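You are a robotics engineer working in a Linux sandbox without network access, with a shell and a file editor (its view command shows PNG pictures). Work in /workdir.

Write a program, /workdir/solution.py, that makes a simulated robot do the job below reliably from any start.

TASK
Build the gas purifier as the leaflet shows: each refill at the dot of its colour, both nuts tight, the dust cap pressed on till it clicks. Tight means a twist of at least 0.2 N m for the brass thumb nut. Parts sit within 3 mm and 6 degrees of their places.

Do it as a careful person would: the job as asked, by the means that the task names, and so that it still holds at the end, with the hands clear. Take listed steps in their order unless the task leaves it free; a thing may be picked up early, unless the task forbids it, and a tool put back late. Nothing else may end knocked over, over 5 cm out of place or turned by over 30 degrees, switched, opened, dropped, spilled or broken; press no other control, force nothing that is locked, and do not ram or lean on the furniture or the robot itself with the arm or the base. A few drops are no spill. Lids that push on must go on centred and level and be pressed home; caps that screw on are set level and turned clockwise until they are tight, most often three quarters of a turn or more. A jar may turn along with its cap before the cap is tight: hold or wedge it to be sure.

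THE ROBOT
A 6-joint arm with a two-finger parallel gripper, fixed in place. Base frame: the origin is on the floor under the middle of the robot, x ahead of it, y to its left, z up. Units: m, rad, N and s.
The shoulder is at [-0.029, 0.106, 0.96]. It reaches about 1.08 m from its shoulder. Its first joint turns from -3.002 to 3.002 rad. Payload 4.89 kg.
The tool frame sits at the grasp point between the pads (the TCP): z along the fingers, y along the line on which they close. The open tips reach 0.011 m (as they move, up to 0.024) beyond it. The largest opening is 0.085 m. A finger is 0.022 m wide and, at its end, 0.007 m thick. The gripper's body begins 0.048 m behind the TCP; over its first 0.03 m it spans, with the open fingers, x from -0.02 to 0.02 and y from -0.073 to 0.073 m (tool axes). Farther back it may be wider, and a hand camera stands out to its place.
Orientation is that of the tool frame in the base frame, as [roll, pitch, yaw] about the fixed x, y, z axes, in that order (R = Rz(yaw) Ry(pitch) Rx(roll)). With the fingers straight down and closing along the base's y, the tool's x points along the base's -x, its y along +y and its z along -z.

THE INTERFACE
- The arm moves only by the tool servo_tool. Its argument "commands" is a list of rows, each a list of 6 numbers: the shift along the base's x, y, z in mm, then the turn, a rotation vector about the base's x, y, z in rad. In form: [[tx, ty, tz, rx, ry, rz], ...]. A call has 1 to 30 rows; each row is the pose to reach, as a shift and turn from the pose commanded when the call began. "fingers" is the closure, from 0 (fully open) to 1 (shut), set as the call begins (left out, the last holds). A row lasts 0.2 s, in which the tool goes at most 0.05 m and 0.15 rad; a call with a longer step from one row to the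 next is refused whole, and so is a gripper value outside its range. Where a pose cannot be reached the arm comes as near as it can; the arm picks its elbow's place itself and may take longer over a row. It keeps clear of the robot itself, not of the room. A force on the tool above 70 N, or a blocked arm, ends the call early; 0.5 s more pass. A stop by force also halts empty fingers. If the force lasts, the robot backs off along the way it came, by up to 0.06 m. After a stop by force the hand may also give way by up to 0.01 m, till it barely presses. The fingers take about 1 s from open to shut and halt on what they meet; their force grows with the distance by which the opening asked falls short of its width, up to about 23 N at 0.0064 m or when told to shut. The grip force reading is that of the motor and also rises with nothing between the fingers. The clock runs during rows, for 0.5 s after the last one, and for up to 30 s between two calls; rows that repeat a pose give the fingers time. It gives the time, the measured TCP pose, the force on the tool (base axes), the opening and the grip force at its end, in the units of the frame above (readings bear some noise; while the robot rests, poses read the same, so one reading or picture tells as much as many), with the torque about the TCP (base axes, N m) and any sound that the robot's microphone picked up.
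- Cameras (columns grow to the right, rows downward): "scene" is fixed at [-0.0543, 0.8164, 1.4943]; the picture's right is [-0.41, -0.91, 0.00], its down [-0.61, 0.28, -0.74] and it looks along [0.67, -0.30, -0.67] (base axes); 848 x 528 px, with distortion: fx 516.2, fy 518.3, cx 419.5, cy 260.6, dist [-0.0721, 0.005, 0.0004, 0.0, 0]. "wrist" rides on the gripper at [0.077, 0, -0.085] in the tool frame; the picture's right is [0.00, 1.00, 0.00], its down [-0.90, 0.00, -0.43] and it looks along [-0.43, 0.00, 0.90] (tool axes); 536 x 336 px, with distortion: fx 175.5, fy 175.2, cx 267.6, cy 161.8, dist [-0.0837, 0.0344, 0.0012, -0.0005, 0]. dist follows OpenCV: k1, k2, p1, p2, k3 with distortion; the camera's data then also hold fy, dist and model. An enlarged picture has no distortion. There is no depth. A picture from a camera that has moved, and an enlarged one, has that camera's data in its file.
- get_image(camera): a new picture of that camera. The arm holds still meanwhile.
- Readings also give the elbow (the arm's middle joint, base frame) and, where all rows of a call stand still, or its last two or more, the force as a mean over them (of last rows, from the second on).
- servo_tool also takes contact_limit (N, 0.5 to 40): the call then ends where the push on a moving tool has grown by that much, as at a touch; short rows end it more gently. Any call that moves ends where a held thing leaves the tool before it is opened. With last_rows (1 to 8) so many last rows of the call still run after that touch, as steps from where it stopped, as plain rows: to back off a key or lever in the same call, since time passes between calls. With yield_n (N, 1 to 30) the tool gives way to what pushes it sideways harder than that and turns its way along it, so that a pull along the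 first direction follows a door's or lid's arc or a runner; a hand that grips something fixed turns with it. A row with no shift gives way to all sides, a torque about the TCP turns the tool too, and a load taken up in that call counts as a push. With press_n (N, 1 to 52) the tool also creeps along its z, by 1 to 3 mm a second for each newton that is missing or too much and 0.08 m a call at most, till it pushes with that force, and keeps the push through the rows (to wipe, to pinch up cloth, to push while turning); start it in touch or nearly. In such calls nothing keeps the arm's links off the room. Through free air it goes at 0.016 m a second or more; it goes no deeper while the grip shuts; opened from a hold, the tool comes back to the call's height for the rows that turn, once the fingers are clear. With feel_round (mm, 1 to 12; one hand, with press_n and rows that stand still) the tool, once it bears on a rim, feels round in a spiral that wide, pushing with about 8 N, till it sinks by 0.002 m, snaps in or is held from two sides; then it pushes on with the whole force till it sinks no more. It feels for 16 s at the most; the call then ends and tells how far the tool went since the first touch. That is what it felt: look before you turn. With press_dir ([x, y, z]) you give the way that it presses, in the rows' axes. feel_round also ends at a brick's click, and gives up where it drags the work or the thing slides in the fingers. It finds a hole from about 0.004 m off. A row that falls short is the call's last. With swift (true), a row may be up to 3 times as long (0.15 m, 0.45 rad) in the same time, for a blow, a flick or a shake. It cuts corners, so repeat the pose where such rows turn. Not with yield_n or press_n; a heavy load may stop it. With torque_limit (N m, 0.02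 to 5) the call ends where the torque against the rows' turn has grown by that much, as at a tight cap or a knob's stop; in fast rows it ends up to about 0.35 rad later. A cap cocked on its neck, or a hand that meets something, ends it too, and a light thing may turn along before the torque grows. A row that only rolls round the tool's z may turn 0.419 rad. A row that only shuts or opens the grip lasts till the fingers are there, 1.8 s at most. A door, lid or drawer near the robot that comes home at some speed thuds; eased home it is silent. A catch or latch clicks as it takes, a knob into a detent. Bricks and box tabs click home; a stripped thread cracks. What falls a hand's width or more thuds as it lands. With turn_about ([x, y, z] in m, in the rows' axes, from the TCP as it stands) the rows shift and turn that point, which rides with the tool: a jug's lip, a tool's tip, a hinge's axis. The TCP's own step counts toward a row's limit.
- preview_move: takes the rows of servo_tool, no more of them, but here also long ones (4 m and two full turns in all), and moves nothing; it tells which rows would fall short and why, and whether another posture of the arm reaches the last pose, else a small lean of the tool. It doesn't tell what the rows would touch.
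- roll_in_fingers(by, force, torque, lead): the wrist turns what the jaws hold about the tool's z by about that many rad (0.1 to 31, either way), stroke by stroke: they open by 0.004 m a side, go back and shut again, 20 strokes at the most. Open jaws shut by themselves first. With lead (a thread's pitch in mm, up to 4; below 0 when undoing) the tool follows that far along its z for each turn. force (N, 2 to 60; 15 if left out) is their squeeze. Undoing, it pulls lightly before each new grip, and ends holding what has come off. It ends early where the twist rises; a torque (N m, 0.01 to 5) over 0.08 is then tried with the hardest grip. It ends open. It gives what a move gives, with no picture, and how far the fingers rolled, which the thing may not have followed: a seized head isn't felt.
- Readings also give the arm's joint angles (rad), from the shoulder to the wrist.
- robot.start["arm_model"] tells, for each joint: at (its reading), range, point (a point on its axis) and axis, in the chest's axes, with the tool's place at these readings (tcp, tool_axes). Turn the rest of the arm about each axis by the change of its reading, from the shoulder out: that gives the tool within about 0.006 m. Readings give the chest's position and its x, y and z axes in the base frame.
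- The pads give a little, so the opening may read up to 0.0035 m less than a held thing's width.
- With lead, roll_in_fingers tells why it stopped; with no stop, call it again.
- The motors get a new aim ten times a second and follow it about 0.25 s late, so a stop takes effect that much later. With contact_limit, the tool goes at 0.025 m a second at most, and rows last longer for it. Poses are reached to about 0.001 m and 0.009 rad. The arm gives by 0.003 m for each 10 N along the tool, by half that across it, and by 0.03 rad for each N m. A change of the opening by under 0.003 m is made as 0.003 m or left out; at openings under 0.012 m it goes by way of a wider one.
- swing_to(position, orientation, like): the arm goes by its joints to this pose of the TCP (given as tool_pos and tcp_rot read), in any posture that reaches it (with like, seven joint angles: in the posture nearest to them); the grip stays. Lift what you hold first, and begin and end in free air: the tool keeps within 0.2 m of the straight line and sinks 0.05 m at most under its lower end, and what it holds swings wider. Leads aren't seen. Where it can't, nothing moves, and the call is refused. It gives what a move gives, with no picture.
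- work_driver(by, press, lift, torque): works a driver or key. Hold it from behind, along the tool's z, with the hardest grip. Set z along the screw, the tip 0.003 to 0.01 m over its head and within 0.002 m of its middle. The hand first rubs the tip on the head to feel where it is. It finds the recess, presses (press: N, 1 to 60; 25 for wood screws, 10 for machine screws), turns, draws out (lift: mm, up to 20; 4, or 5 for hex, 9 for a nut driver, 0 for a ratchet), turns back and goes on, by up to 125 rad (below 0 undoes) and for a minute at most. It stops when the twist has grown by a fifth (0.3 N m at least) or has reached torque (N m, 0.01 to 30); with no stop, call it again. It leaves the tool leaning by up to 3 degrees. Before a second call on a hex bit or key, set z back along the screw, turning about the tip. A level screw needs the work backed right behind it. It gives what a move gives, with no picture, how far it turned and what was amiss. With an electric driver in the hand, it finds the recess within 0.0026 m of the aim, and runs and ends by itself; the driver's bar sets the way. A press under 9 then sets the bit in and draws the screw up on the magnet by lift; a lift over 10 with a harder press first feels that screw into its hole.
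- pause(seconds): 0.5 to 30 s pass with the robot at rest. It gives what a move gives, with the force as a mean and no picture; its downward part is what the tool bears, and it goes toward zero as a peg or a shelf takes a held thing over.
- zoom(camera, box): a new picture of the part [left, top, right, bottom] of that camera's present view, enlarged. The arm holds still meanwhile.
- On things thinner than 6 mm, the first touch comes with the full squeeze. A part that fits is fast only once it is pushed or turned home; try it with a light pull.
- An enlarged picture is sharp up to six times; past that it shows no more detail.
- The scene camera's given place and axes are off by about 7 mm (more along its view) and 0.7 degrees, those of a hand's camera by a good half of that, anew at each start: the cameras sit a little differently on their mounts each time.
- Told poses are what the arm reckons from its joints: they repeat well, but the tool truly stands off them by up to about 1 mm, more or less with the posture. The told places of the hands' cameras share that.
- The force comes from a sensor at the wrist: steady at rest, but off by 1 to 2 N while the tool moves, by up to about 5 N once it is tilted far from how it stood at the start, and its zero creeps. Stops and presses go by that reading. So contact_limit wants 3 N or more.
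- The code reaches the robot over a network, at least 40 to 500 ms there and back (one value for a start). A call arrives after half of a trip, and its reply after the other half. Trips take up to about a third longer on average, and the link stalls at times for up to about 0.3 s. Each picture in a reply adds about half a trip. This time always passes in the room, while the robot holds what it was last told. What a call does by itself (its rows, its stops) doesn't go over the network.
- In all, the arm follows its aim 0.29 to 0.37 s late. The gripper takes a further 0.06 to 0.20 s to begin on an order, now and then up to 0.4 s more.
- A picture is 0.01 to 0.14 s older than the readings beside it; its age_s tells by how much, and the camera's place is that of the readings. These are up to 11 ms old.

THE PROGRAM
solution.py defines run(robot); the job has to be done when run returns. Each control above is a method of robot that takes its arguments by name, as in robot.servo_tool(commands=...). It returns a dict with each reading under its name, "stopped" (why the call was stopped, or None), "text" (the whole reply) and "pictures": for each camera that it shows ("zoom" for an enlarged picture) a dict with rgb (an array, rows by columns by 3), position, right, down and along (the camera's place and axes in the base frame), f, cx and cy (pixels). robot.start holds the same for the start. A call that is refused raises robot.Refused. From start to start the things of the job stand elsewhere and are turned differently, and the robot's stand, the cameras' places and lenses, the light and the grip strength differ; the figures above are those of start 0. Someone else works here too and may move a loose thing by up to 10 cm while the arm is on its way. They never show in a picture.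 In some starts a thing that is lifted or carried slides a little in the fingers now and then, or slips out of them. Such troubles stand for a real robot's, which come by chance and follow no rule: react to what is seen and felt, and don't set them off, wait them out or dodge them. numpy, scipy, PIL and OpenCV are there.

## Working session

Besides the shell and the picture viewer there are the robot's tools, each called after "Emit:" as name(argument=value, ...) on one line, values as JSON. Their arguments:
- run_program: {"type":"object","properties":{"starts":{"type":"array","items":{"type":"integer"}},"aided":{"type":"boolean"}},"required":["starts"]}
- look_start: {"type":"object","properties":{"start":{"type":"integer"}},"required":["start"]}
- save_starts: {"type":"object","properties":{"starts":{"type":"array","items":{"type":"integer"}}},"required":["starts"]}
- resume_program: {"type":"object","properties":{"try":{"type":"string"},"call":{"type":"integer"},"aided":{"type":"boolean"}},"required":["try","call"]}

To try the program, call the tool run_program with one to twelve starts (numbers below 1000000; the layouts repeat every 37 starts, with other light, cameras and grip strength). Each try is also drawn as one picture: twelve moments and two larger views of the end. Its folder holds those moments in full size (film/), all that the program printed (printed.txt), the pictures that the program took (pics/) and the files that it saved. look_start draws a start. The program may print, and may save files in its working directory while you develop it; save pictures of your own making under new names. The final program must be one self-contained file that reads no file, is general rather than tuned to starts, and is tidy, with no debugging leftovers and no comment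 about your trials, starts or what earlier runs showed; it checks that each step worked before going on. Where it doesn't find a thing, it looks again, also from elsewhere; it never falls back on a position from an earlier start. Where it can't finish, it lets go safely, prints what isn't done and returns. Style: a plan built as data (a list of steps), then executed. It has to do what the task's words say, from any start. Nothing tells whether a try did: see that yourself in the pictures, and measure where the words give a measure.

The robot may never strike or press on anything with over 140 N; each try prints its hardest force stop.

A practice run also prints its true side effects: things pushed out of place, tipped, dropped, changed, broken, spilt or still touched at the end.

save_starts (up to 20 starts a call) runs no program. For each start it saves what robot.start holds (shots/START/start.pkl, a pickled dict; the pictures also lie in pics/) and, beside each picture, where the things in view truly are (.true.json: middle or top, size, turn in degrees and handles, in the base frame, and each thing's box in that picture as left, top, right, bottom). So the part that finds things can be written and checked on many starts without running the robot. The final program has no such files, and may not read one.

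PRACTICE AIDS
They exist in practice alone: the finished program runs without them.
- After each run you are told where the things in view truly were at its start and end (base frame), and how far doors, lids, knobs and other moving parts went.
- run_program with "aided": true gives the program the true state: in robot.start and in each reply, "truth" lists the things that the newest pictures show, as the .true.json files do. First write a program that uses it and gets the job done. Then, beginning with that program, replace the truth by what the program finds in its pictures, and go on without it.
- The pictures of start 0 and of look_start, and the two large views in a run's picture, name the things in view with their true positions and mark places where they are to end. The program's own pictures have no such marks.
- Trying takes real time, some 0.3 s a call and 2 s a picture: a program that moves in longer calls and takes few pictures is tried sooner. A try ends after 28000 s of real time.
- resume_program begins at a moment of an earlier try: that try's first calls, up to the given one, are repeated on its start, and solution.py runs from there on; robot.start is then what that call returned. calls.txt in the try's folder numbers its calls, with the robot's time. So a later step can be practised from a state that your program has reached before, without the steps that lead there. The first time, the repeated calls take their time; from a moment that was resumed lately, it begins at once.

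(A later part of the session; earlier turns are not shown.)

```bash
cd /workdir && cat src/40_views.py src/45_fitting.py src/50_planning.py
```

```text
# ---------------------------------------------------------------------------------------------
# Pictures
# ---------------------------------------------------------------------------------------------

def camera_pose(picture):
    return frame(picture["position"], np.stack([picture[k] for k in ("right", "down", "along")], 1))


def pick_pixels(image, pixels):
    flat = np.ascontiguousarray(pixels.reshape(-1, 2), np.float32)
    rows = -(-len(flat) // 256)
    grid = np.resize(flat, (rows, 256, 2))
    values = cv2.remap(image, grid, None, cv2.INTER_LINEAR, borderMode=cv2.BORDER_REPLICATE)
    return values.reshape(rows * 256, -1)[:len(flat)].reshape(*pixels.shape[:-1], *image.shape[2:])


class View:
    """A picture without distortion, with the robot's pose at that time."""

    def __init__(self, camera, picture, tool, opening):
        self.camera, self.rgb, self.tool = camera, picture["rgb"], tool
        self.told, self.f = camera_pose(picture), picture["f"]
        self.centre = np.array([picture["cx"], picture["cy"]])
        self.size = np.array(self.rgb.shape[1::-1])
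        self.hand = hand_solids(round(opening / MM))
        self.tints = {}

    @property
    def pose(self):
        return self.told @ self.camera.pose

    @property
    def eye(self):
        return self.pose[:3, 3]

    def project(self, points):
        local = apply(inverse(self.pose), points)
        return self.centre + self.f * local[..., :2] / np.maximum(local[..., 2:], 1e-3)

    def rays(self, pixels):
        flat = (pixels - self.centre) / self.f
        return np.concatenate([flat, np.ones_like(flat[..., :1])], -1) @ self.pose[:3, :3].T

    def inside(self, pixels, border=1):
        return ((pixels >= border) & (pixels < self.size - 1 - border)).all(-1)

    def scale(self, point):
        """Pixels for each metre at that point."""
        return self.f / max(apply(inverse(self.pose), point)[2], 0.05)

    @cached_property
    def logs(self):
        return np.log(cv2.GaussianBlur(self.rgb.astype(np.float32), (0, 0), 0.8) + 12)

    @cached_property
    def colours(self):
        """Lightness, redness and blueness, as logarithms and against the bench top."""
        red, green, blue = cv2.split(self.logs - self.camera.white.astype(np.float32))
        return green, red - green, blue - green

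    def tint(self, rule):
        if rule not in self.tints:
            self.tints[rule] = rule(*self.colours).astype(np.float16)
        return self.tints[rule].astype(np.float32)

    @cached_property
    def clear(self):
        """1 where the fingers do not hide the bench."""
        mask = np.ones(self.rgb.shape[:2], np.uint8)
        for solid in self.hand[:FINGERS_AND_PALM]:
            corners = apply(self.tool, solid.corners)
            corners = corners[apply(inverse(self.pose), corners)[:, 2] > 5 * MM]
            if len(corners) > 2:
                hull = cv2.convexHull(np.clip(self.project(corners), -9999, 9999).astype(np.int32))
                cv2.fillConvexPoly(mask, hull, 0)
        return cv2.erode(mask, np.ones((9, 9), np.uint8))

    def shows(self, pixels):
        column, row = np.moveaxis(np.clip(pixels, 0, self.size - 1).astype(int), -1, 0)
        return self.inside(pixels) & (self.clear[row, column] > 0)


class Camera:
    """One of the two cameras. Its pose is how it truly sits against the place that it is told at."""

    def __init__(self, arm, name):
        self.arm, self.name, self.lens = arm, name, arm.robot.start["pictures"][name]
        self.mount, self.size = camera_pose(self.lens), np.array(self.lens["rgb"].shape[1::-1])
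        if name == "wrist":
            self.mount = inverse(arm.tool) @ self.mount
        self.pose = np.eye(4)
        self.balance(self.lens["rgb"])

    def balance(self, *pictures):
        """Takes the bright part of these pictures, which is the bench top, for white."""
        pixels = np.concatenate([rgb[::3, ::3].reshape(-1, 3) for rgb in pictures])
        self.white = np.log(np.median(pixels[pixels[:, 1] >= np.percentile(pixels[:, 1], 70)], 0) + 12.0)

    def shoot(self, points):
        """An enlarged picture that takes in the points."""
        told = self.arm.tool @ self.mount if self.name == "wrist" else self.mount
        local = apply(inverse(told @ self.pose), points)
        flat = local[:, :2] / np.maximum(local[:, 2:], 0.3 * norm(local)[:, None])
        square = np.minimum((flat ** 2).sum(1, keepdims=True), 2)
        flat *= 1 + self.lens["dist"][0] * square + self.lens["dist"][1] * square ** 2
        pixels = np.clip(flat * self.lens["f"] + [self.lens["cx"], self.lens["cy"]], 0, self.size)
        low, high = pixels.min(0), pixels.max(0)
        return self.crop((low + high) / 2 / self.size, ((high - low) / self.size).max())

    def crop(self, middle, share):
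        """An enlarged picture of that share of the field's width."""
        half = self.size * np.clip(share, 1 / 6, 0.98) / 2
        middle = np.clip(middle * self.size, half, self.size - half)
        box = np.rint(np.r_[middle - half, middle + half]).astype(int).tolist()
        return View(self, self.arm.robot.zoom(camera=self.name, box=box)["pictures"]["zoom"],
                    self.arm.tool, self.arm.opening)

    def tool_for(self, eye, side, tilt):
        """The tool's pose with the hand's camera at the eye and on that side, the fingers tilted away from it."""
        axes = axes_from(heading(side), -np.sin(tilt) * heading(side) - np.cos(tilt) * Z)
        return frame(eye - axes @ self.mount[:3, 3], axes)

# ---------------------------------------------------------------------------------------------
# Fitting a thing's edges to pictures
# ---------------------------------------------------------------------------------------------

@dataclass
class Edges:
    """Points on a thing's edges, and where a picture shows them."""
    view: View
    thing: Thing
    points: np.ndarray
    normals: np.ndarray
    pixels: np.ndarray
    weights: np.ndarray

    def misses(self):
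        shown = self.view.project(apply(self.thing.pose, self.points))
        return ((shown - self.pixels) * self.normals).sum(1)


def open_edges(view, thing, others):
    """The points and tangents of the thing's edges that nothing hides in this view."""
    eye = apply(inverse(thing.pose), view.eye)
    points, tangents = (np.concatenate(part) for part in zip(*thing.kind.edges(eye)))
    keep = view.inside(view.project(apply(thing.pose, points)), 4)
    blockers = [(thing.pose, thing.kind.solids, -0.15 * MM),
                (view.tool, view.hand[:FINGERS_AND_PALM], 1.5 * MM)]
    blockers += [(other.pose, other.kind.solids, 0.3 * MM) for other in others
                 if other is not thing and not other.kind.clear and other.near_line(thing, view.eye)]
    for pose, solids, margin in blockers:
        local, local_eye = apply(inverse(pose) @ thing.pose, points), apply(inverse(pose), view.eye)
        for solid in solids:
            keep &= ~solid.blocks(local, local_eye, margin)
    return points[keep], tangents[keep]


def find_edges(view, thing, reach, others=()):
    """Looks across each edge of the thing, as far as the reach, for the step in the picture."""
    points, tangents = open_edges(view, thing, others)
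    if len(points) < 4:
        return None
    pixels = view.project(apply(thing.pose, points))
    along = unit(view.project(apply(thing.pose, points + 0.1 * MM * tangents)) - pixels)
    normals = along[:, ::-1] * [1, -1]
    span = int(np.clip(reach * view.scale(thing.middle), 2, 40))
    steps = np.arange(-span - 2, span + 3.0)
    grid = (pixels[:, None, None] + steps[:, None, None] * normals[:, None, None]
            + np.arange(-3, 3.1, 1.5)[:, None] * along[:, None, None])
    profile = pick_pixels(view.logs, grid).mean(2) @ thing.kind.channels
    slope = norm(profile[:, 2:] - profile[:, :-2])
    inner, offsets = slope[:, 1:-1], steps[2:-2]
    peaks = (inner >= slope[:, :-2]) & (inner >= slope[:, 2:])
    best = np.argmax(peaks * np.minimum(inner, 0.25) * np.exp(-(offsets / span) ** 2), 1)
    row = np.arange(len(best))
    before, top, after = (slope[row, best + k] for k in range(3))
    offset = offsets[best] + np.clip((after - before) / (2 * (2 * top - before - after) + 1e-9), -1, 1)
    return Edges(view, thing, points, normals, pixels + offset[:, None] * normals,
                 peaks[row, best] * ramp(top, 0.02, 0.12))


@dataclass
class Freedom:
    """How a pose may change in a fit: the spread of three shifts and of three turns about a point."""
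    owner: object
    spread: tuple
    about: np.ndarray
    shift_axes: np.ndarray = field(default_factory=lambda: np.eye(3))
    turn_axes: np.ndarray = field(default_factory=lambda: np.eye(3))

    def __post_init__(self):
        self.first, self.free = self.owner.pose, np.flatnonzero(self.spread)

    def set(self, values):
        change = np.zeros(6)
        change[self.free] = values * np.take(self.spread, self.free)
        self.owner.pose = shifted(turned(self.first, turn(self.turn_axes @ change[3:]), self.about),
                                  self.shift_axes @ change[:3])


def solve(misses, freedoms, values, weigh, rounds=3):
    """Weighted least squares over the freedoms; their spreads hold what the data leave open."""
    cuts = np.cumsum([len(freedom.free) for freedom in freedoms])[:-1]

    def at(trial):
        for freedom, part in zip(freedoms, np.split(trial, cuts)):
            freedom.set(part)
        return misses()

    for _ in range(rounds):
        miss = at(values)
        slopes = np.stack([(at(values + step) - miss) / 1e-3 for step in 1e-3 * np.eye(len(values))], 1)
        weighted = slopes.T * weigh(miss)
        values = values - np.linalg.solve(weighted @ slopes + np.eye(len(values)), weighted @ miss + values)
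    at(values)
    return values


def fit(views, things, freedoms, reach, others=()):
    """Lays the things' edges on the pictures; returns the share of them that the pictures bear out."""
    values = np.zeros(sum(len(freedom.free) for freedom in freedoms))
    share = 0.0
    for span in (reach, reach, max(reach / 2, 0.8 * MM), max(reach / 4, 0.7 * MM), 0.6 * MM):
        found = [find_edges(view, thing, span, others) for view in views for thing in things]
        found = [edges for edges in found if edges]
        if not found:
            return 0.0
        weights = np.concatenate([edges.weights for edges in found])
        scales = np.concatenate([np.full(len(e.weights), e.view.scale(e.thing.middle)) for e in found])
        loose = np.maximum(0.4 * span * scales, 0.7)

        def misses():
            return np.concatenate([edges.misses() for edges in found])

        values = solve(misses, freedoms, values,
                       lambda miss: 0.3 * weights / (1 + (miss / loose) ** 2) ** 2 / loose ** 2)
        share = float(np.mean(weights * (np.abs(misses()) < np.maximum(0.35 * MM * scales, 1.0))))
    return share



# ---------------------------------------------------------------------------------------------
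# Choosing grips and ways
# ---------------------------------------------------------------------------------------------

FIELD_CORNER, FIELD_CELL = np.array([-87, -105, -222]) * MM, 3 * MM
PLAY = 5 * MM               # between each open finger and the part
AMPLE = 16 * MM             # more room than this is no better
CARRY_HEIGHT = 0.19         # above the bench top


@lru_cache(None)
def hand_field(opening_mm):
    points = FIELD_CORNER + FIELD_CELL * np.moveaxis(np.indices((74, 71, 94)), 0, -1)
    return np.min([solid.distance(points) for solid in hand_solids(opening_mm)], 0).astype(np.float32)


def hand_distance(opening, points):
    """The distance of points in the tool frame from the hand; exact up to 0.03 m."""
    cells = (points.reshape(-1, 3) - FIELD_CORNER) / FIELD_CELL
    field_ = hand_field(2 * round(opening / MM / 2))
    return ndimage.map_coordinates(field_, cells.T, order=1, mode="nearest").reshape(points.shape[:-1])


def open_width(kind):
    return kind.hold.width * MM + 2 * PLAY


def top_grip(kind, tilt):
    """The tool's pose in the part's frame, coming from its top."""
    hold = kind.hold
    axes = turn(tilt * DEG * Y) @ axes_from(X, -Z)
    return frame(hold.pinch * MM * Z - (fingertip(hold.width * MM) - hold.bite * MM) * axes[:, 2], axes)


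def side_grip(kind, tilt, pinch, bite):
    """The tool's pose in the part's frame, with the pads' leading corners past its axis by the bite."""
    axes = turn(tilt * DEG * Y) @ axes_from(X, -Z)
    inward = np.sign(axes[0, 2]) * X
    corner = np.array([11 * MM * np.sign(np.round(axes[:, 0] @ inward, 3)), 0, fingertip(kind.hold.width * MM)])
    return frame(pinch * Z + bite * inward - axes @ corner, axes)


def top_grips(kind, most):
    """Grips from the part's top that lean by so many degrees at most, each with its cost."""
    return [(top_grip(kind, tilt), (tilt / 12) ** 2) for tilt in np.arange(-most, most + 1, 5)]


def side_grips(kind, tilts):
    """Grips across the part's side, each with its cost."""
    deepest, length = min(kind.hold.width / 2 - 2.5, 12) * MM, (kind.body[2] - kind.body[1]) * MM
    return [(side_grip(kind, side * tilt, kind.centre[2] + along * length, share * deepest),
             abs(tilt - tilts[0]) / 15 + 4 * abs(along) + 4 * (1 - share))
            for tilt in tilts for side in (-1, 1) for along in (0, 0.2, -0.2) for share in (1, 0.55)]


def spins(kind, pose):
    """The poses that look the same as this one."""
    ends = [pose]
    if kind.either_end:
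        ends.append(pose @ frame(kind.height * Z, turn(np.pi * X)))
    if not kind.round:
        return [end @ frame(axes=turn(angle * Z)) for end in ends for angle in (0, np.pi)]
    steep = abs(pose[2, 2]) > 0.85
    first = 0 if steep else bearing(pose[2, :3])
    angles = np.arange(0, 360, 10 if steep else 180) * DEG
    return [end @ frame(axes=turn((first + angle) * Z)) for end in ends for angle in angles]


@dataclass
class Carry:
    """One grip on a part, from where it is taken to where it is let go."""
    taken: np.ndarray
    grip: np.ndarray
    left: np.ndarray
    cost: float


class Bench:
    """What stands on the bench, and which poses and ways that leaves free."""

    def __init__(self, linkage, top):
        self.linkage, self.top = linkage, top
        self.things = []
        self.clutter = self.boards = self.bare = np.zeros((0, 3))

    def add(self, thing):
        """Takes the thing in, and with it the points that were seen on it."""
        def apart(points, gap):
            return points[thing.kind.distance(apply(inverse(thing.pose), points)) > gap]

        self.things.append(thing)
        self.clutter, self.boards = apart(self.clutter, 13 * MM), apart(self.boards, 0)

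    def obstacles(self, but=None):
        skins = [apply(thing.pose, thing.kind.skin) for thing in self.things if thing is not but]
        return np.concatenate([self.clutter, self.boards, *skins])

    def free_spots(self, part):
        """A few bare places within easy reach, the roomiest and nearest to the part first."""
        obstacles, spots, found = self.obstacles(part), self.bare, []
        gaps = KDTree(obstacles[obstacles[:, 2] > self.top + 1.5 * BOARD, :2]).query(spots[:, :2])[0]
        costs = (np.maximum(0.1 - gaps, 0) + 0.08 * norm(spots - part.middle)
                 + np.maximum(np.abs(norm((spots - self.linkage.root)[:, :2]) - 0.65) - 0.15, 0))
        for spot in spots[np.argsort(costs)]:
            if len(found) < 4 and all(norm(spot - other) > 0.08 for other in found):
                found.append(spot)
        return found

    def room(self, tools, opening, obstacles, beneath=0.3 * MM):
        """The least room that hand and arm have in these poses; what lies farther beneath them is no matter."""
        hand = np.concatenate([apply(tool, hand_corners(round(opening / MM))) for tool in tools])
        low, high = hand.min(0) - [30 * MM, 30 * MM, beneath], hand.max(0) + 30 * MM
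        postures = [self.linkage.solve(tool) for tool in tools]
        if low[2] < self.top or not all(postures):
            return -1.0
        near = obstacles[((obstacles > low) & (obstacles < high)).all(1)]
        gaps = hand_distance(opening, np.stack([apply(inverse(tool), near) for tool in tools]))
        arm = np.concatenate([posture[2] for posture in postures])
        tall = obstacles[obstacles[:, 2] > arm[:, 2].min() - LINK_RADIUS - 30 * MM][::3]
        reach = min(arm[:, 2].min() - self.top, norm(arm[:, None] - tall).min(initial=1))
        return min(gaps.min(initial=1), reach - LINK_RADIUS)

    def strain(self, tool, opening, obstacles, rise):
        """How awkward it is to come to this pose and to leave it, along the fingers and upward."""
        if tool[2, 2] > -0.45 or not self.linkage.solve(tool):
            return np.inf
        tools = [tool @ frame(-back * MM * Z) for back in (0, 15, 35, 60)]
        tools += [shifted(tool, up * Z) for up in np.arange(20 * MM, rise, 25 * MM)]
        room = self.room(tools, opening, obstacles)
        if room < 1.5 * MM:
            return np.inf
        return 10 * max(1 - room / AMPLE, 0) ** 2 + 0.1 * self.linkage.solve(tool)[1] ** 2

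    def best_carry(self, part, grips, places, liking=lambda tool: 0):
        """The least awkward of the grips with which the part can be taken and left at one of the places."""
        opening, obstacles, best = open_width(part.kind), self.obstacles(part), None

        def easiest(poses, grip, extra):
            costs = [self.strain(pose @ grip, opening, obstacles, self.top + CARRY_HEIGHT - pose[2, 3])
                     + extra(pose @ grip) for pose in poses]
            return poses[np.argmin(costs)], min(costs)

        for grip, cost in sorted(grips, key=lambda pair: pair[1]):
            if best and cost >= best.cost:
                break
            if hand_distance(opening, apply(inverse(grip), part.kind.skin)).min() < 2 * MM:
                continue
            taken, taking = easiest(spins(part.kind, part.pose), grip, lambda tool: 0)
            if cost + taking < (best.cost if best else np.inf):
                left, leaving = easiest(places, grip, liking)
                if cost + taking + leaving < (best.cost if best else np.inf):
                    best = Carry(taken, grip, left, cost + taking + leaving)
        return best

    def route(self, start, end, opening, load=None, grip=None):
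        """Waypoints up, across and down, as low as leaves room; the load rides in the grip."""
        obstacles = self.obstacles(load)

        def lifted(tool, height):
            points = apply(tool, hand_corners(round(opening / MM)))
            if load:
                points = np.concatenate([points, apply(tool @ inverse(grip), load.kind.corners)])
            return shifted(tool, max(self.top + height - points[:, 2].min(), 0) * Z)

        def free(way):
            for tool in self.linkage.rows(way, 25 * MM, 0.2):
                if self.room([tool], opening, obstacles, 10 * MM) < 10 * MM:
                    return False
                if load and load.kind.distance(apply(grip @ inverse(tool), obstacles)).min() < 10 * MM:
                    return False
            return True

        for height in CARRY_HEIGHT + np.array([0, 0.04, 0.08, 0.13]):
            a, b = lifted(start, height), lifted(end, height)
            middle = self.linkage.blend(a, b)[0](0.5)
            outward = unit((middle[:3, 3] - self.linkage.root) * [1, 1, 0])
            for way in [a, b], *([a, shifted(middle, by * outward), b] for by in (-0.08, -0.18, 0.12)):
                if free(way):
                    return way + [end]
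        raise Trouble("there is no free way for the arm")
```

```bash
cd /workdir && cat src/55_depth.py src/60_finding.py src/62_search.py
```

```text
# ---------------------------------------------------------------------------------------------
# The lie of the bench: what stands about, and where it is bare
# ---------------------------------------------------------------------------------------------

STEREO_RANGE = 176          # pixels
BOARD = 8 * MM              # the thickness of the dark boards


class Chart:
    """A level grid of cells, about the origin of a frame on the bench top."""

    def __init__(self, pose, half, cell=2.5 * MM):
        self.size = (2 * np.array(half) / cell).astype(int)
        self.cell, self.pose = cell, pose @ frame([-half[0], -half[1], 0])

    def point(self, row, column, height=0.0):
        return apply(self.pose, np.stack([column * self.cell, row * self.cell, height + 0 * row], -1))

    def layers(self, views, image_of, height):
        """Each view's image as it falls on the grid at that height, and where it does."""
        found = []
        for view in views:
            origin, across, down = apply(inverse(view.pose), self.point(*np.array([(0, 0, 1), (0, 1, 0)]), height))
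            lens = np.array([[view.f, 0, view.centre[0]], [0, view.f, view.centre[1]], [0, 0, 1]])
            warp = lens @ np.stack([across - origin, down - origin, origin], 1)
            found.append([cv2.warpPerspective(image, warp, tuple(self.size), flags=cv2.WARP_INVERSE_MAP | 1)
                          for image in (image_of(view), view.clear.astype(np.float32))])
        return np.array(found).swapaxes(0, 1)

    def agreed(self, views, image_of, height):
        """What the views agree on at that height: their mean, less half their scatter."""
        values, shown = self.layers(views, image_of, height)
        count = shown.sum(0)
        mean = (values * shown).sum(0) / np.maximum(count, 1)
        scatter = np.sqrt(((values - mean) ** 2 * shown).sum(0) / np.maximum(count, 1))
        return (mean - 0.5 * scatter) * (count > min(len(views), 2) - 0.1)


def fine_detail(view):
    bright = np.exp(view.colours[0])
    return bright - cv2.GaussianBlur(bright, (0, 0), 4)


def stereo(left, right):
    """Points on the patterned surfaces that two views from side by side agree on."""
    baseline = right.eye - left.eye
    axes = axes_from(baseline, unit(np.cross(baseline, left.pose[:3, 1])))
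    column, row = np.meshgrid(np.arange(left.size[0] + STEREO_RANGE), np.arange(left.size[1]))
    flat = (np.stack([column - STEREO_RANGE, row], -1) - left.centre) / left.f
    rays = np.concatenate([flat, np.ones_like(flat[..., :1])], -1) @ axes.T
    details, shown = [], []
    for view in left, right:
        pixels = view.project(view.eye + rays)
        shown.append(view.shows(pixels))
        details.append(pick_pixels(fine_detail(view), pixels) * shown[-1])
    matcher = cv2.StereoSGBM_create(16, STEREO_RANGE - 16, 7, 400, 3200, 1, 63, 15, 60, 1)
    shift = matcher.compute(*(np.clip(128 + 500 * detail, 0, 255).astype(np.uint8) for detail in details)) / 16
    patterned = cv2.blur(np.abs(cv2.Sobel(details[0], -1, 1, 0)), (7, 7)) > 0.05
    good = (shift > 16) & patterned & shown[0] & shown[1][row, np.maximum(column - shift, 0).astype(int)]
    return left.eye + rays[good] * (left.f * norm(baseline) / shift[good])[:, None]


def find_clutter(views, zone):
    """Points on all that stands up from the bench, where two pairs in a row of views agree."""
    cell, corner, shape = 6 * MM, np.array([-0.72, -0.3, 16 * MM]), (240, 130, 46)
    filled, backed = np.zeros(shape, bool), np.zeros(shape, np.uint8)
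    for left, right in zip(views, views[1:]):
        cells = np.floor((apply(inverse(zone), stereo(left, right)) - corner) / cell).astype(int)
        counts = np.zeros(shape, np.uint16)
        np.add.at(counts, tuple(cells[((cells >= 0) & (cells < shape)).all(1)].T), 1)
        filled |= counts > 2
        backed += ndimage.binary_dilation(counts > 2)
    labels = ndimage.label(filled & (backed > 1), np.ones((3, 3, 3)))[0]
    solid = (labels > 0) & (np.bincount(labels.ravel())[labels] >= 8)
    return apply(zone, corner + (np.argwhere(solid) + 0.5) * cell)


def find_boards(views, chart):
    """Points on the tops of the dark boards."""
    dark = chart.agreed(views, lambda view: ramp(view.colours[0], -0.45, -0.6), BOARD) > 0.6
    rows, columns = np.nonzero(ndimage.binary_opening(dark, iterations=3)[::2, ::2])
    return chart.point(2 * rows, 2 * columns, BOARD)


def find_bare(views, chart):
    """Points on the bench top around which the views show nothing but its speckle."""
    details, shown = chart.layers(views, fine_detail, 0)
    lights = chart.layers(views, lambda view: view.colours[0], 0)[0]
    bare = np.zeros(details.shape[1:], bool)
    for k in range(len(views) - 1):
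        a, b = details[k:k + 2]
        ab, aa, bb = (cv2.GaussianBlur(product, (0, 0), 3) for product in (a * b, a * a, b * b))
        bare |= ((ab > 0.25 * (aa + bb)) & (aa < 0.05 ** 2) & (shown[k:k + 2].min(0) > 0.9)
                 & (lights[k:k + 2].min(0) > -0.45))
    width = ndimage.distance_transform_edt(np.pad(ndimage.binary_closing(bare, iterations=3), 1))[1:-1, 1:-1]
    rows, columns = np.nonzero(width[::4, ::4] * chart.cell > 35 * MM)
    return chart.point(4 * rows, 4 * columns)


# ---------------------------------------------------------------------------------------------
# Finding things in pictures
# ---------------------------------------------------------------------------------------------

def blobs(view, rule):
    """The middles of the patches of a tint."""
    _, _, sizes, middles = cv2.connectedComponentsWithStats((view.tint(rule) > 0.4).astype(np.uint8))
    return middles[1:][sizes[1:, cv2.CC_STAT_AREA] >= 10]


def dots_shown(view, pose):
    """How plainly the view shows each of the base's three dots, from 0 to 1."""
    rings = np.stack([circle(np.zeros(3), radius * MM, 12)[0] for radius in (3.5, 10.5)])
    pixels = view.project(apply(pose, DOTS[:, None, None] + rings))
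    images = view.tint(BLUE), view.tint(GREEN), -view.colours[0] / 0.7
    steps = [np.subtract(*np.median(pick_pixels(image, dot), 1)) for image, dot in zip(images, pixels)]
    return np.clip(steps, 0, 1) * view.shows(pixels[:, 0]).all(1)


def sight_base(view):
    """The base's pose by its row of dots, whose spacing tells how far off they are; None if not in view."""
    best, found = 0.4, None
    for blue in view.rays(blobs(view, BLUE)):
        for green in view.rays(blobs(view, GREEN)):
            if max(blue[2], green[2]) > -0.2:
                continue
            step = green / -green[2] - blue / -blue[2]
            drop = norm(DOTS[1] - DOTS[0]) / (norm(step) + 1e-9)
            pose = frame(view.eye + drop * green / -green[2] - DOTS[1], axes_from(step, Z))
            if 0.6 < pose[2, 3] < 0.9 and dots_shown(view, pose).min() > best:
                best, found = dots_shown(view, pose).min(), pose
    return found


def outline(kind, centres, axes, eye):
    """Points a little inside and a little outside the tinted body's outline, for many poses at once."""
    radius, half = kind.body[0] * MM, (kind.body[2] - kind.body[1]) / 2 * MM
    sight = unit(centres - eye)
    side = unit(np.cross(axes, sight) + 1e-6)
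    along = np.cross(sight, side)
    angle = np.linspace(0, 2 * np.pi, 14, False) + np.pi / 14
    rungs = np.linspace(-0.8, 0.8, int(half / (9 * MM)))
    cos = np.r_[np.cos(angle), 0 * rungs, 0 * rungs][:, None]
    sin = np.r_[np.sin(angle), np.ones_like(rungs), -np.ones_like(rungs)][:, None]
    ends = np.r_[np.sign(np.cos(angle)), rungs, rungs][:, None]
    squash = np.abs((axes * sight).sum(1))[:, None, None] * kind.round
    spine = centres[:, None] + half * ends * axes[:, None]
    border = spine + radius * (squash * cos * along[:, None] + sin * side[:, None])
    outward = unit(cos * along[:, None] + squash * sin * side[:, None] + (cos == 0) * sin * side[:, None])
    inside = [border - 2.5 * MM * outward]
    if kind is not RING:
        inside.append(0.5 * inside[0] + 0.5 * (0.3 * centres[:, None] + 0.7 * spine))
    return np.concatenate(inside, 1), border + 3 * MM * outward - kind.skirt * MM * (ends == -1) * axes[:, None]


def contrast(kind, views, centres, axes):
    """By how much the tint inside the outline exceeds that around it, as a mean over the views."""
    total, count = np.zeros(len(centres)), np.zeros(len(centres))
    for view in views:
        means, weight = [], 1
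        for points in outline(kind, centres, axes, view.eye):
            pixels = view.project(points)
            shown = view.shows(pixels)
            means.append((pick_pixels(view.tint(kind.tint), pixels) * shown).sum(1) / (shown.sum(1) + 1e-6))
            weight = weight * ramp(shown.mean(1), 0.3, 0.9)
        total, count = total + weight * (means[0] - means[1]), count + weight
    return total / np.maximum(count, min(len(views), 2) * 0.6)


def resting_poses(kind, values, top):
    """Centres and axes for rows of (x, y, height of the lowest point, heading, tilt)."""
    axes = Rotation.from_euler("yz", values[:, [4, 3]]).as_matrix()
    sunk = (axes[:, 2] @ (kind.corners - kind.centre).T).min(1)
    return np.c_[values[:, :2], top + values[:, 2] - sunk], axes


def climb(kind, views, start, spread, top, highest):
    """Hill climbing on the contrast, by random tries that gather where the best ones lay."""
    chance, mean, shape = np.random.default_rng(0), np.array(start, float), np.diag(spread)
    for _ in range(3 * np.count_nonzero(spread) - 3):
        tries = mean + chance.normal(size=(70, len(shape))) @ shape
        tries[:, 2] = np.clip(tries[:, 2], 0, highest)
        centres, axes = resting_poses(kind, tries, top)
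        scores = contrast(kind, views, centres, axes @ kind.axis)
        best = np.argsort(-scores)[:10]
        shape = np.r_[0.55 * shape, 0.27 * (tries[best] - mean)]
        mean = tries[best].mean(0)
    centres, axes = resting_poses(kind, mean[None], top)
    return scores[best].mean(), frame(centres[0] - axes[0] @ kind.centre, axes[0])


def guesses(kind, views, seed, top, highest):
    """Poses near the seed that explain the tint: (contrast, pose, whether it rests flat)."""
    reach = 0.2 * min(kind.extent, 60 * MM) + 2 * MM

    def search(tilt, leeway, ceiling, headings):
        starts = np.array([(*seed[:2], ceiling / 2, yaw * DEG, tilt * DEG) for yaw in headings])
        centres, axes = resting_poses(kind, starts, top)
        start = starts[np.argmax(contrast(kind, views, centres, axes @ kind.axis))]
        swivel = 0 if len(headings) == 1 else 0.2 if kind.round else 0.06
        spread = (reach, reach, ceiling / 3, swivel, leeway)
        return *climb(kind, views, start, spread, top, ceiling), not leeway

    around, low = range(0, 360, 15), highest - 8 * MM
    if not kind.round:
        return [search(0, 0.02, highest, around)]
    found = [search(0, 0, highest, [0])]
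    if found[0][0] < 0.85:
        found += [search(90, 0, low, around), search(60 if kind.height > 0.05 else 35, 0.3, low, around)]
    for score, pose, flat in found[1:]:
        over = turned(pose, turn(np.pi * pose[:3, 1]), apply(pose, kind.centre))
        if not kind.either_end and apply(over, kind.corners)[:, 2].min() > top - 4 * MM:
            found.append((score, over, flat))
    return found


def seeds(kind, views, chart, highest):
    """Points where the views agree on a patch of the kind's tint, the plainest first."""
    radius = kind.body[0] * MM
    heights = np.arange(min(radius, kind.centre[2]), kind.centre[2] + highest, 12 * MM)
    maps = []
    for height in heights:
        agreed = chart.agreed(views, lambda view: view.tint(kind.tint), height)
        width = (radius if kind.round else 3 * radius) / chart.cell
        maps.append(cv2.GaussianBlur(agreed, (0, 0), 0.7 * width) - cv2.GaussianBlur(agreed, (0, 0), 1.6 * width))
    best, level = np.max(maps, 0), np.argmax(maps, 0)
    rows, columns = np.nonzero((best == ndimage.maximum_filter(best, int(2 * width) + 1)) & (best > 0.03))
    order = np.argsort(-best[rows, columns])
    return chart.point(rows, columns, heights[level[rows, columns]])[order]


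def sharpen(thing, views, others, flat, shift=3 * MM, lift=3 * MM, tilt=0.08):
    """Fits a thing's edges; returns the share of them that is borne out. Flat things keep their tilt."""
    if not thing.kind.round:
        turns, axes = (tilt / 4, tilt / 4, 0.04), thing.pose[:3, :3]
    elif flat:
        turns, axes = (0, 0, tilt * (abs(thing.pose[2, 2]) < 0.5)), np.eye(3)
    else:
        turns, axes = (tilt, tilt, 0), thing.pose[:3, :3]
    freedom = Freedom(thing, (shift, shift, lift, *turns), thing.middle, turn_axes=axes)
    return fit(views, [thing], [freedom], 2.5 * MM, others)


def overlap(a, b):
    return a.kind.distance(apply(inverse(a.pose) @ b.pose, 0.7 * b.kind.skin + 0.3 * b.kind.middle)).min() < 0


def rate(thing, views):
    kind = thing.kind
    return contrast(kind, views, apply(thing.pose, kind.centre)[None], (thing.pose[:3, :3] @ kind.axis)[None])[0]


def identify(kind, views, seed, known, top, highest):
    """The likeliest thing of the kind near the seed, and how sure it is: contrast and edges, up to 1 each."""
    options = guesses(kind, views, seed, top, highest)
    least = max(0.25, max(option[0] for option in options) - 0.2)
    best = (0.0, None)
    for score, pose, flat in options:
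        if score >= least:
            thing = Thing(kind, pose)
            share = sharpen(thing, views, known, flat)
            sunk = max(top - thing.corners[:, 2].min() - 2 * MM, 0)
            sureness = rate(thing, views) + share - 0.15 * (kind.round and not flat) - 30 * sunk
            thing.note = (round(score, 2), round(share, 2), flat)
            best = max(best, (sureness, thing), key=lambda pair: pair[0])
    return best


def find_parts(kind, count, views, chart, known, highest=18 * MM):
    """Things of the kind that are none of the known ones, the surest first, with how sure they are."""
    found = []
    fresh = [seed for seed in seeds(kind, views, chart, highest)
             if all(thing.kind.distance(apply(inverse(thing.pose), seed)) > 4 * MM for thing in known)]
    for seed in fresh[:count + 4]:
        near = [view for view in views if view.shows(view.project(seed))]
        sureness, thing = identify(kind, near, seed, known, chart.pose[2, 3], highest)
        if sureness > 0.7 and not any(overlap(other, thing) for other in known):
            rivals = [pair for pair in found if overlap(pair[1], thing)]
            if all(sureness > pair[0] for pair in rivals):
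                found = [pair for pair in found if pair not in rivals] + [(sureness, thing)]
        if sum(pair[0] > 1.3 for pair in found) >= count:
            break
    return sorted(found, key=lambda pair: -pair[0])
```

```bash
cd /workdir && cat src/65_scout.py src/70_builder.py src/80_plan.py src/dev_log.py src/dev_run.py; cat build.sh lg.sh show.py mz.py
```

```text
# ---------------------------------------------------------------------------------------------
# Looking over the bench
# ---------------------------------------------------------------------------------------------

STOCK = ((BAR, 1), (RING, 3), (CAP, 1), (NUT, 2), (FRIT, 3), *((kind, 1) for kind in REFILLS), (HEAD, 3), (SLEEVE, 3))
SWEEP_HEIGHT, LOOK_HEIGHT = 0.42, 0.30


def padded(points, by):
    return np.concatenate([points + by * step for step in (X, -X, Y, -Y)])


class Scout:
    """Finds the base and the parts, and takes the arm about among them."""

    def __init__(self, robot):
        self.robot, self.arm = robot, Arm(robot)
        self.wrist, self.scene = Camera(self.arm, "wrist"), Camera(self.arm, "scene")
        self.bench = self.base = self.load = self.grip = None

    def go(self, *way, **options):
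        stopped = self.arm.move(*way, **options)
        if stopped:
            raise Trouble(stopped)

    def travel(self, tool, opening=None):
        self.go(*self.bench.route(self.arm.tool, tool, max(self.arm.opening, opening or 0), self.load, self.grip),
                opening=opening)

    def zone(self, point):
        """A frame at the point whose y leads away from the robot."""
        return frame(point, axes_from(np.cross(point - self.arm.linkage.root, Z), Z))

    def station(self, zone, eye, tilt):
        """The tool's pose with its camera at a place in the zone, on the robot's side."""
        return self.wrist.tool_for(apply(zone, eye), bearing(-zone[:3, 1]), tilt)

    def rise_to(self, tool):
        """Goes to a pose high over the bench, and never lower on the way than it is."""
        self.go(shifted(self.arm.tool, max(tool[2, 3] - self.arm.tool[2, 3], 0) * Z), tool, rest=2)

    def sightings(self):
        """Pictures in which to seek the base: the scene camera's, then the hand's from along the bench."""
        tiles = [np.array([x, y]) for y in (0.5, 0.75, 0.25) for x in (0.5, 0.25, 0.75)]
        yield self.scene.crop(tiles[0], 1)
        for tile in tiles:
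            yield self.scene.crop(tile, 0.5)
        root = self.arm.linkage.root
        ahead = bearing(apply(self.scene.mount, Z) - root)
        for aside in (0, 25, -25, 50, -50):
            zone = self.zone(root + 0.7 * heading(ahead + aside * DEG))
            self.rise_to(self.station(zone, (0, -0.08, 0.22), 0))
            for tile in tiles[0], tiles[6]:
                view = self.wrist.crop(tile, 0.5)
                self.wrist.balance(view.rgb)
                yield view

    def find_base(self):
        for view in self.sightings():
            pose = sight_base(view)
            log("sight", pose is not None, view=view)
            if pose is not None:
                return Thing(BASE, pose)
        raise Trouble("the base is nowhere to be seen")

    def calibrate(self):
        """Finds how the hand's camera sits, and just where the base stands, from five sides of its dots."""
        base, dot = self.base, apply(self.base.pose, DOTS[1])
        home = bearing(self.arm.linkage.root - dot)
        tools = [frame(dot + 0.24 * Z, axes_from(heading(home + side * DEG), -Z)) for side in (110, 0, -110)]
        for side, lean in (home - 60 * DEG, 40 * DEG), (home + 40 * DEG, -2 * DEG):
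            eye = dot + 0.36 * (np.sin(lean) * heading(side) + np.cos(lean) * Z)
            tools.append(self.wrist.tool_for(eye, side, lean - 25 * DEG))
        self.rise_to(tools[0])
        view = self.wrist.shoot(padded(apply(base.pose, DOTS), 0.09))
        self.wrist.balance(view.rgb)
        pose = sight_base(view)
        log("first", pose is not None, view=view)
        base.pose = base.pose if pose is None else pose
        views = []
        for tool in tools:
            self.go(tool, rest=2)
            views.append(self.wrist.shoot(padded(apply(base.pose, DOTS), 25 * MM)))
            log("calview", view=views[-1])
        seen = [(view, view.project(apply(pose, DOTS[:2])))
                for view, pose in zip(views, map(sight_base, views)) if pose is not None]
        if len(seen) < 2:
            raise Trouble("the hand's camera does not show the base's dots")

        def freedoms():
            return [Freedom(self.wrist, (0.005,) * 3 + (0.01,) * 3, np.zeros(3)),
                    Freedom(base, (0.02, 0.02, 0.02, 0, 0, 0.1), base.middle)]

        solve(lambda: np.concatenate([(view.project(apply(base.pose, DOTS[:2])) - at).ravel() for view, at in seen]),
              freedoms(), np.zeros(10), lambda miss: 1 / (1 + (miss / 5) ** 2), 6)
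        share = fit(views, [base], freedoms(), 1.5 * MM)
        log("cal", share, base.pose[2, 3] / MM, self.wrist.pose[:3, 3] / MM, turn_vector(self.wrist.pose[:3, :3]) / MM, view=views[0], things=[base])
        if share < 0.4:
            raise Trouble("the views of the base's dots do not agree")

    def sweep(self, highest=18 * MM):
        """Looks along the bench in two rows, and maps what stands on it and all the loose parts."""
        bench, near, far = self.bench, [], []
        zone = self.zone(np.r_[self.base.middle[:2], bench.top])
        self.rise_to(self.station(zone, (-0.4, -0.16, SWEEP_HEIGHT), 0))
        for along in np.linspace(-0.4, 0.4, 5):
            self.go(self.station(zone, (along, -0.16, SWEEP_HEIGHT), 0))
            near.append(self.wrist.crop(np.array([0.5, 0.31]), 0.6))
            log("near", view=near[-1])
        for along in np.linspace(0.44, -0.44, 9):
            self.go(self.station(zone, (along, -0.06, SWEEP_HEIGHT), 18 * DEG))
            far.append(self.wrist.crop(np.array([0.5, 0.38]), 0.55))
            log("far", view=far[-1])
        views, chart = near + far, Chart(zone, (0.62, 0.33))
        self.wrist.balance(*(view.rgb for view in views))
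        bench.clutter, bench.boards, bench.bare = find_clutter(far, zone), find_boards(views, chart), find_bare(views, chart)
        fixed, bench.things = [thing for thing in bench.things if thing is self.base or thing.built_in], []
        for thing in fixed:
            bench.add(thing)
        for kind, count in STOCK:
            count -= sum(thing.kind is kind for thing in fixed)
            for sureness, thing in find_parts(kind, count, views, chart, bench.things, highest)[:count]:
                log("found", kind.name, sureness, thing.middle / MM, np.arccos(thing.pose[2, 2]) / DEG)
                bench.add(thing)

    def survey(self):
        self.base = self.find_base()
        self.calibrate()
        self.bench = Bench(self.arm.linkage, self.base.pose[2, 3])
        self.bench.add(self.base)
        self.sweep()

    def look_round(self, points):
        """Three pictures of the points, from well apart."""
        middle, views, obstacles = points.mean(0), [], self.bench.obstacles()
        zone = self.zone(np.r_[middle[:2], self.bench.top])
        first = np.sign(apply(inverse(zone), self.arm.tool[:3, 3])[0]) or 1
        for aside, back in (0.11 * first, 0.02), (0, 0.17), (-0.11 * first, 0.02):
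            height = max(LOOK_HEIGHT, middle[2] - self.bench.top + 0.2)
            tools = (self.station(zone, (aside, -back - more, height + up),
                                  max(np.arctan((back + more) / (height + up)) - 12 * DEG, 0))
                     for up in (0, 0.08) for more in (0, 0.05, -0.05, 0.1, -0.1, 0.15, 0.2))
            tool = next((t for t in tools if self.bench.room([t], FULL_OPENING, obstacles, AMPLE) > AMPLE), None)
            if tool is not None:
                self.travel(tool, FULL_OPENING)
                views.append(self.wrist.shoot(points))
                log("round", view=views[-1])
        return views

    def seek(self, kind, middle, radius, highest):
        """The loose part of the kind, new to the map, that is seen within the radius of a point; or None."""
        views = self.look_round(padded(middle + np.array([-Z, Z]) * kind.height / 2, radius))
        chart = Chart(frame(np.r_[middle[:2], self.bench.top]), (radius, radius))
        found = find_parts(kind, 1, views, chart, self.bench.things, highest) if len(views) > 1 else []
        for sureness, thing in found[:1]:
            log("seek", kind.name, sureness, thing.note, (thing.middle - middle) / MM, (thing.corners[:, 2].min() - self.bench.top) / MM, np.arccos(thing.pose[2, 2]) / DEG, view=views[1], things=[thing])
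            self.bench.add(thing)
            return thing
        log("seek", kind.name, "not found")
        return None


# ---------------------------------------------------------------------------------------------
# Handling the parts
# ---------------------------------------------------------------------------------------------

@dataclass(frozen=True)
class Step:
    """A part and its seat on the base, in mm."""
    title: str
    kind: Kind
    seat: tuple
    entry: float            # the height at which it first meets what it goes on
    finish: str = "lay"


class Builder(Scout):
    def check_base(self):
        base = self.base
        view = self.wrist.shoot(padded(apply(base.pose, DOTS), 15 * MM))
        before = base.pose
        if self.load:
            self.load.pose = self.arm.tool @ inverse(self.grip)
        share = fit([view], [base], [Freedom(base, (0.003, 0.003, 0.0005, 0, 0, 0.03), base.middle)], 2.5 * MM, self.bench.things)
        log("base", share, dots_shown(view, base.pose), (inverse(before) @ base.pose)[:3, 3] / MM, bearing((inverse(before) @ base.pose)[:3, 0]) / MM, view=view, things=[base])
        if share < 0.4:
            base.pose = before
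        for thing in self.bench.things:
            if thing.built_in:
                thing.pose = base.pose @ inverse(before) @ thing.pose

    def measure_load(self):
        tool = self.arm.tool
        before = tool @ inverse(self.grip)
        part = Thing(self.load.kind.squashed or self.load.kind, before)
        view = self.wrist.shoot(padded(part.corners, 6 * MM))
        about = tool[:3, 3] + (fingertip(self.arm.opening) - 5 * MM) * tool[:3, 2]
        axes = tool[:3, :3]
        share = fit([view], [part], [Freedom(part, (0.002, 0.001, 0.0005, 0.01, 0.02, 0.01), about, axes, axes)], 2 * MM)
        self.grip = inverse(part.pose) @ tool
        log("load", share, (part.pose - before)[:3, 3] @ axes / MM, turn_vector(part.pose[:3, :3] @ before[:3, :3].T) @ axes / MM, self.arm.opening / MM, view=view, things=[part])

    def pick(self, part, carry):
        opening = open_width(part.kind)
        part.pose = carry.taken
        tool = part.pose @ carry.grip
        deep = min(fingertip(opening) - apply(inverse(tool), part.corners)[:, 2].min(), 30 * MM)
        self.travel(tool @ frame(-(deep + 20 * MM) * Z), opening)
        view = self.wrist.shoot(padded(part.corners, 10 * MM))
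        spread = (0.003, 0.003, 0.0005, 0, 0, 0 if part.kind.round and abs(part.pose[2, 2]) > 0.9 else 0.03)
        share = fit([view], [part], [Freedom(part, spread, part.middle)], 3 * MM, self.bench.things)
        log("part", share, rate(part, [view]), (part.pose - carry.taken)[:3, 3] / MM, (part.corners[:, 2].min() - self.bench.top) / MM, view=view, things=[part])
        tool = part.pose @ carry.grip
        self.go(tool @ frame(-(deep + 4 * MM) * Z), rest=0)
        stopped = self.arm.move(tool, shift=4 * MM, contact_limit=5)
        log("down", stopped, (inverse(tool) @ self.arm.tool)[:3, 3] / MM)
        hold = part.kind.hold
        if part.kind.squashed:
            self.arm.set_fingers((hold.width - 2.7) * MM)
            log("pinch", self.arm.opening / MM, self.arm.reply["grasp_force"], self.arm.force)
            if self.arm.opening > (hold.width - 1.5) * MM:
                self.arm.move(shifted(tool, 4.8 * MM * Z))
                log("raise", (self.arm.tool - tool)[:3, 3] / MM, self.arm.opening / MM, self.arm.reply["grasp_force"], self.arm.force)
                part.pose = shifted(part.pose, 3.8 * MM * Z)
            hold = part.kind.squashed.hold
        self.arm.set_fingers(0)
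        log("grip", self.arm.opening / MM, self.arm.reply["grasp_force"], self.arm.force)
        if abs(self.arm.opening / MM - hold.width) > 2:
            raise Trouble("the fingers did not close on the part")
        self.load, self.grip = part, inverse(part.pose) @ self.arm.tool
        self.go(shifted(self.arm.tool, 20 * MM * Z), shift=8 * MM)
        self.measure_load()

    def let_go(self):
        part = self.load
        part.pose = self.arm.tool @ inverse(self.grip)
        self.arm.set_fingers(open_width(part.kind))
        self.load = None
        self.go(self.arm.tool @ frame(-45 * MM * Z), shift=20 * MM)

    def choose(self, kind):
        part = next(thing for thing in self.bench.things if thing.kind is kind and not thing.built_in)
        self.bench.things.remove(part)
        found = self.seek(kind, part.middle, kind.extent + 25 * MM, 18 * MM)
        if not found:
            raise Trouble("not found")
        return found

    def build_in(self, step):
        part = self.choose(step.kind)
        seat = frame(np.array(step.seat) * MM)
        places = [pose for pose in spins(part.kind, self.base.pose @ seat) if pose[2, 2] > 0]
        carry = self.bench.best_carry(part, top_grips(part.kind, part.kind.hold.tilt), places, lambda tool: 1.5 * (1 + tool[:3, 0] @ self.base.pose[:3, 1]))
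        if not carry:
            raise Trouble("no grip")
        seat = inverse(self.base.pose) @ carry.left
        log("carry", carry.cost, np.arcsin(carry.grip[0, 2]) / DEG, bearing((seat @ carry.grip)[:3, 0]) / DEG)
        self.pick(part, carry)

        def at(height):
            return shifted(self.base.pose @ seat, (height - step.seat[2]) * MM * Z) @ self.grip

        def off():
            return (inverse(self.base.pose @ frame(seat[:3, 3])) @ self.arm.tool @ inverse(self.grip))[:3, 3] / MM

        self.travel(at(CARRY_HEIGHT / MM))
        self.check_base()
        self.go(at(step.entry + 12))
        self.measure_load()
        self.check_base()
        self.go(at(step.entry + 3), shift=5 * MM)
        log("entry", off())
        self.arm.sounds.clear()
        stopped = self.arm.move(at((step.entry if step.finish == "spring" else step.seat[2]) - 3), shift=2 * MM, contact_limit=4)
        log("insert", stopped and stopped[:18], off(), self.arm.force, self.arm.torque)
        if step.finish == "lay" and off()[2] > 2:
            self.arm.run_rows([self.arm.tool] * 8, press_n=8, press_dir=[0, 0, -1], feel_round=2)
            log("feel", off(), self.arm.reply["text"].split("chest axes")[1][50:])
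            self.arm.move(at(step.seat[2] - 3), shift=2 * MM, contact_limit=4)
            log("insert", off(), self.arm.force, self.arm.torque)
        if step.finish == "press":
            for force in (14, 19):
                if not self.arm.sounds:
                    self.arm.run_rows([self.arm.tool] * 6, press_n=force, press_dir=[0, 0, -1])
                    log("press", off())
        if step.finish == "spring":
            self.arm.set_fingers(41 * MM)
            log("sprung", self.arm.opening / MM, view=self.wrist.shoot(padded(apply(self.base.pose @ seat, RING.corners), 20 * MM)))
            stopped = self.arm.move(at(step.seat[2] + 1), shift=4 * MM, contact_limit=4)
            log("guide", stopped and stopped[:18], off(), self.arm.force)
        if step.finish == "screw":
            for _ in range(4):
                self.arm.read(self.robot.roll_in_fingers(by=31, lead=1.0, torque=0.28))
                log("roll", off(), self.arm.reply["stopped"], self.arm.reply["text"].split("chest axes")[1][50:], self.arm.torque)
                if "twist" in self.arm.reply["text"]:
                    break
        elif step.finish == "lay":
            self.measure_load()
        self.let_go()
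        part.built_in = True
        part.pose = self.base.pose @ seat
        view = self.wrist.shoot(padded(part.corners, 10 * MM))
        share = fit([view], [part], [Freedom(part, (0.002, 0.002, 0.002, 0.02, 0.02, 0 if part.kind.round else 0.02), part.middle)], 2 * MM, self.bench.things)
        log("check", share, rate(part, [view]), (inverse(self.base.pose @ frame(seat[:3, 3])) @ part.pose)[:3, 3] / MM, view=view, things=[part])


# ---------------------------------------------------------------------------------------------
# The plan
# ---------------------------------------------------------------------------------------------

COLOURS = ("blue", "green", "black")
PLAN = [
    Step("dust cap on the port", CAP, (*PORT, 31), 42, "press"),
    *(Step(f"seal ring at the {c} dot", RING, (x, ROW, PLATE), BOSS_TOP, "spring") for c, x in zip(COLOURS, COLUMNS)),
    *(Step(f"frit at the {c} dot", FRIT, (x, ROW, BOSS_TOP), SPIGOT_TOP) for c, x in zip(COLOURS, COLUMNS)),
    *(Step(f"{kind.name} at its dot", kind, (x, ROW, 49), SPIGOT_TOP) for kind, x in zip(REFILLS, COLUMNS)),
    *(Step(f"sleeve at the {c} dot", SLEEVE, (x, ROW, 31), 121) for c, x in zip(COLOURS, COLUMNS)),
    *(Step(f"head at the {c} dot", HEAD, (x, ROW, 126), 134) for c, x in zip(COLOURS, COLUMNS)),
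    Step("clamp bar", BAR, (0, ROW, 146), STUD_TOP),
    *(Step(f"thumb nut at the {c} end", NUT, (x, ROW, 158), STUD_TOP, "screw")
      for c, x in (("blue", -108), ("black", 108))),
]


import pickle, time
LOG=[]; TRUTH={}; SHOW=True; ROBOT=[None]; VIEWS=[]
_shoot=Camera.crop
def _logged(self,*a):
    v=_shoot(self,*a); v.index=len(VIEWS)
    VIEWS.append(dict(name=self.name,tool=v.tool,opening=self.arm.opening,position=v.told[:3,3],right=v.told[:3,0],down=v.told[:3,1],along=v.told[:3,2],f=v.f,cx=v.centre[0],cy=v.centre[1]))
    return v
Camera.crop=_logged
LOGF=[None]
def log(tag,*a,view=None,things=()):
    def f(x):
        if isinstance(x,np.ndarray): return '['+' '.join('%.2f'%y for y in x.ravel())+']'
        return '%.2f'%x if isinstance(x,(float,np.floating)) else str(x).replace('\n',' | ')
    if LOGF[0] is None: LOGF[0]=open('log.txt','w')
    t=ROBOT[0].arm.reply['t'] if ROBOT[0] else 0
    LOGF[0].write('%6.1f %s%s %s\n'%(t,tag,'' if view is None else '#%d'%view.index,' '.join(map(f,a)))); LOGF[0].flush()
    if view is not None: LOG.append(dict(tag=tag,view=view.index,cam=view.camera.pose,things=[(t.kind.name,t.pose) for t in things],all=[(t.kind.name,t.pose) for t in ROBOT[0].bench.things] if ROBOT[0] and ROBOT[0].bench else []))
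def dump(robot):
    pickle.dump(dict(log=LOG,views=VIEWS,truth=TRUTH,start=robot.start,white=ROBOT[0].wrist.white),open('log.pkl','wb'))

def run(robot):
    import traceback
    B=ROBOT[0]=Builder(robot)
    try:
        B.survey(); fails=0
        for step in PLAN:
            log('STEP',step.title)
            try: B.build_in(step)
            except Trouble as e:
                log('TROUBLE',e); fails+=1; B.load=None; B.arm.set_fingers(open_width(step.kind)); B.arm.move(shifted(B.arm.tool,.05*Z))
                if fails>2: break
    except Exception as e:
        traceback.print_exc(); log('ERROR',repr(e))
    dump(robot)
#!/bin/bash
cd /workdir; cat src/[1-8]*.py "$@" > solution.py; python3 -c "import ast;ast.parse(open('solution.py').read())"
#!/bin/bash
# lg.sh RUNPATTERN [egrep pattern]
for d in /workdir/runs/$1; do echo "== $(basename $d)"; grep -v -E " (near|far|round|calview)#" $d/log.txt | grep -E "${2:-.}" | sed 's/np.float64//g' | cut -c1-${3:-230}; done
# show.py RUNPATTERN tag[,tag] [from] [to] [cols] : overlays of logged fits
exec(open('/workdir/off.py').read())
ims=[]; tags=sys.argv[2].split(','); lo=int(sys.argv[3]) if len(sys.argv)>3 else 0; hi=int(sys.argv[4]) if len(sys.argv)>4 else 9999; cols=int(sys.argv[5]) if len(sys.argv)>5 else 4
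for d in sorted(glob.glob('/workdir/runs/'+sys.argv[1])):
    R=Run(d)
    for e in R.log:
        if e['tag'] in tags and lo<=e['view']<=hi:
            v=R.view(e['view']); T=[Thing(kind_of(n),p) for n,p in e['things']]
            im=draw(v,T,1); im=cv2.resize(im,(1920//cols,1200//cols),interpolation=cv2.INTER_AREA) if im.shape[1]!=1920//cols else im
            cv2.putText(im,'%d %s#%d'%(R.n,e['tag'],e['view']),(3,18),0,.6,(0,0,255),2); ims.append(im)
mont(ims,cols,'/workdir/v/a.png'); print(len(ims))
import cv2,glob,sys
from mont import mont
F=sorted(glob.glob('/workdir/runs/%s*/pics/*zoom.png'%sys.argv[1])); c=int(sys.argv[2]); w=int(sys.argv[3]) if len(sys.argv)>3 else 1980//c
mont([cv2.imread(f) for f in F],c,'/workdir/v/a.png',(w,int(w*.62)))
```

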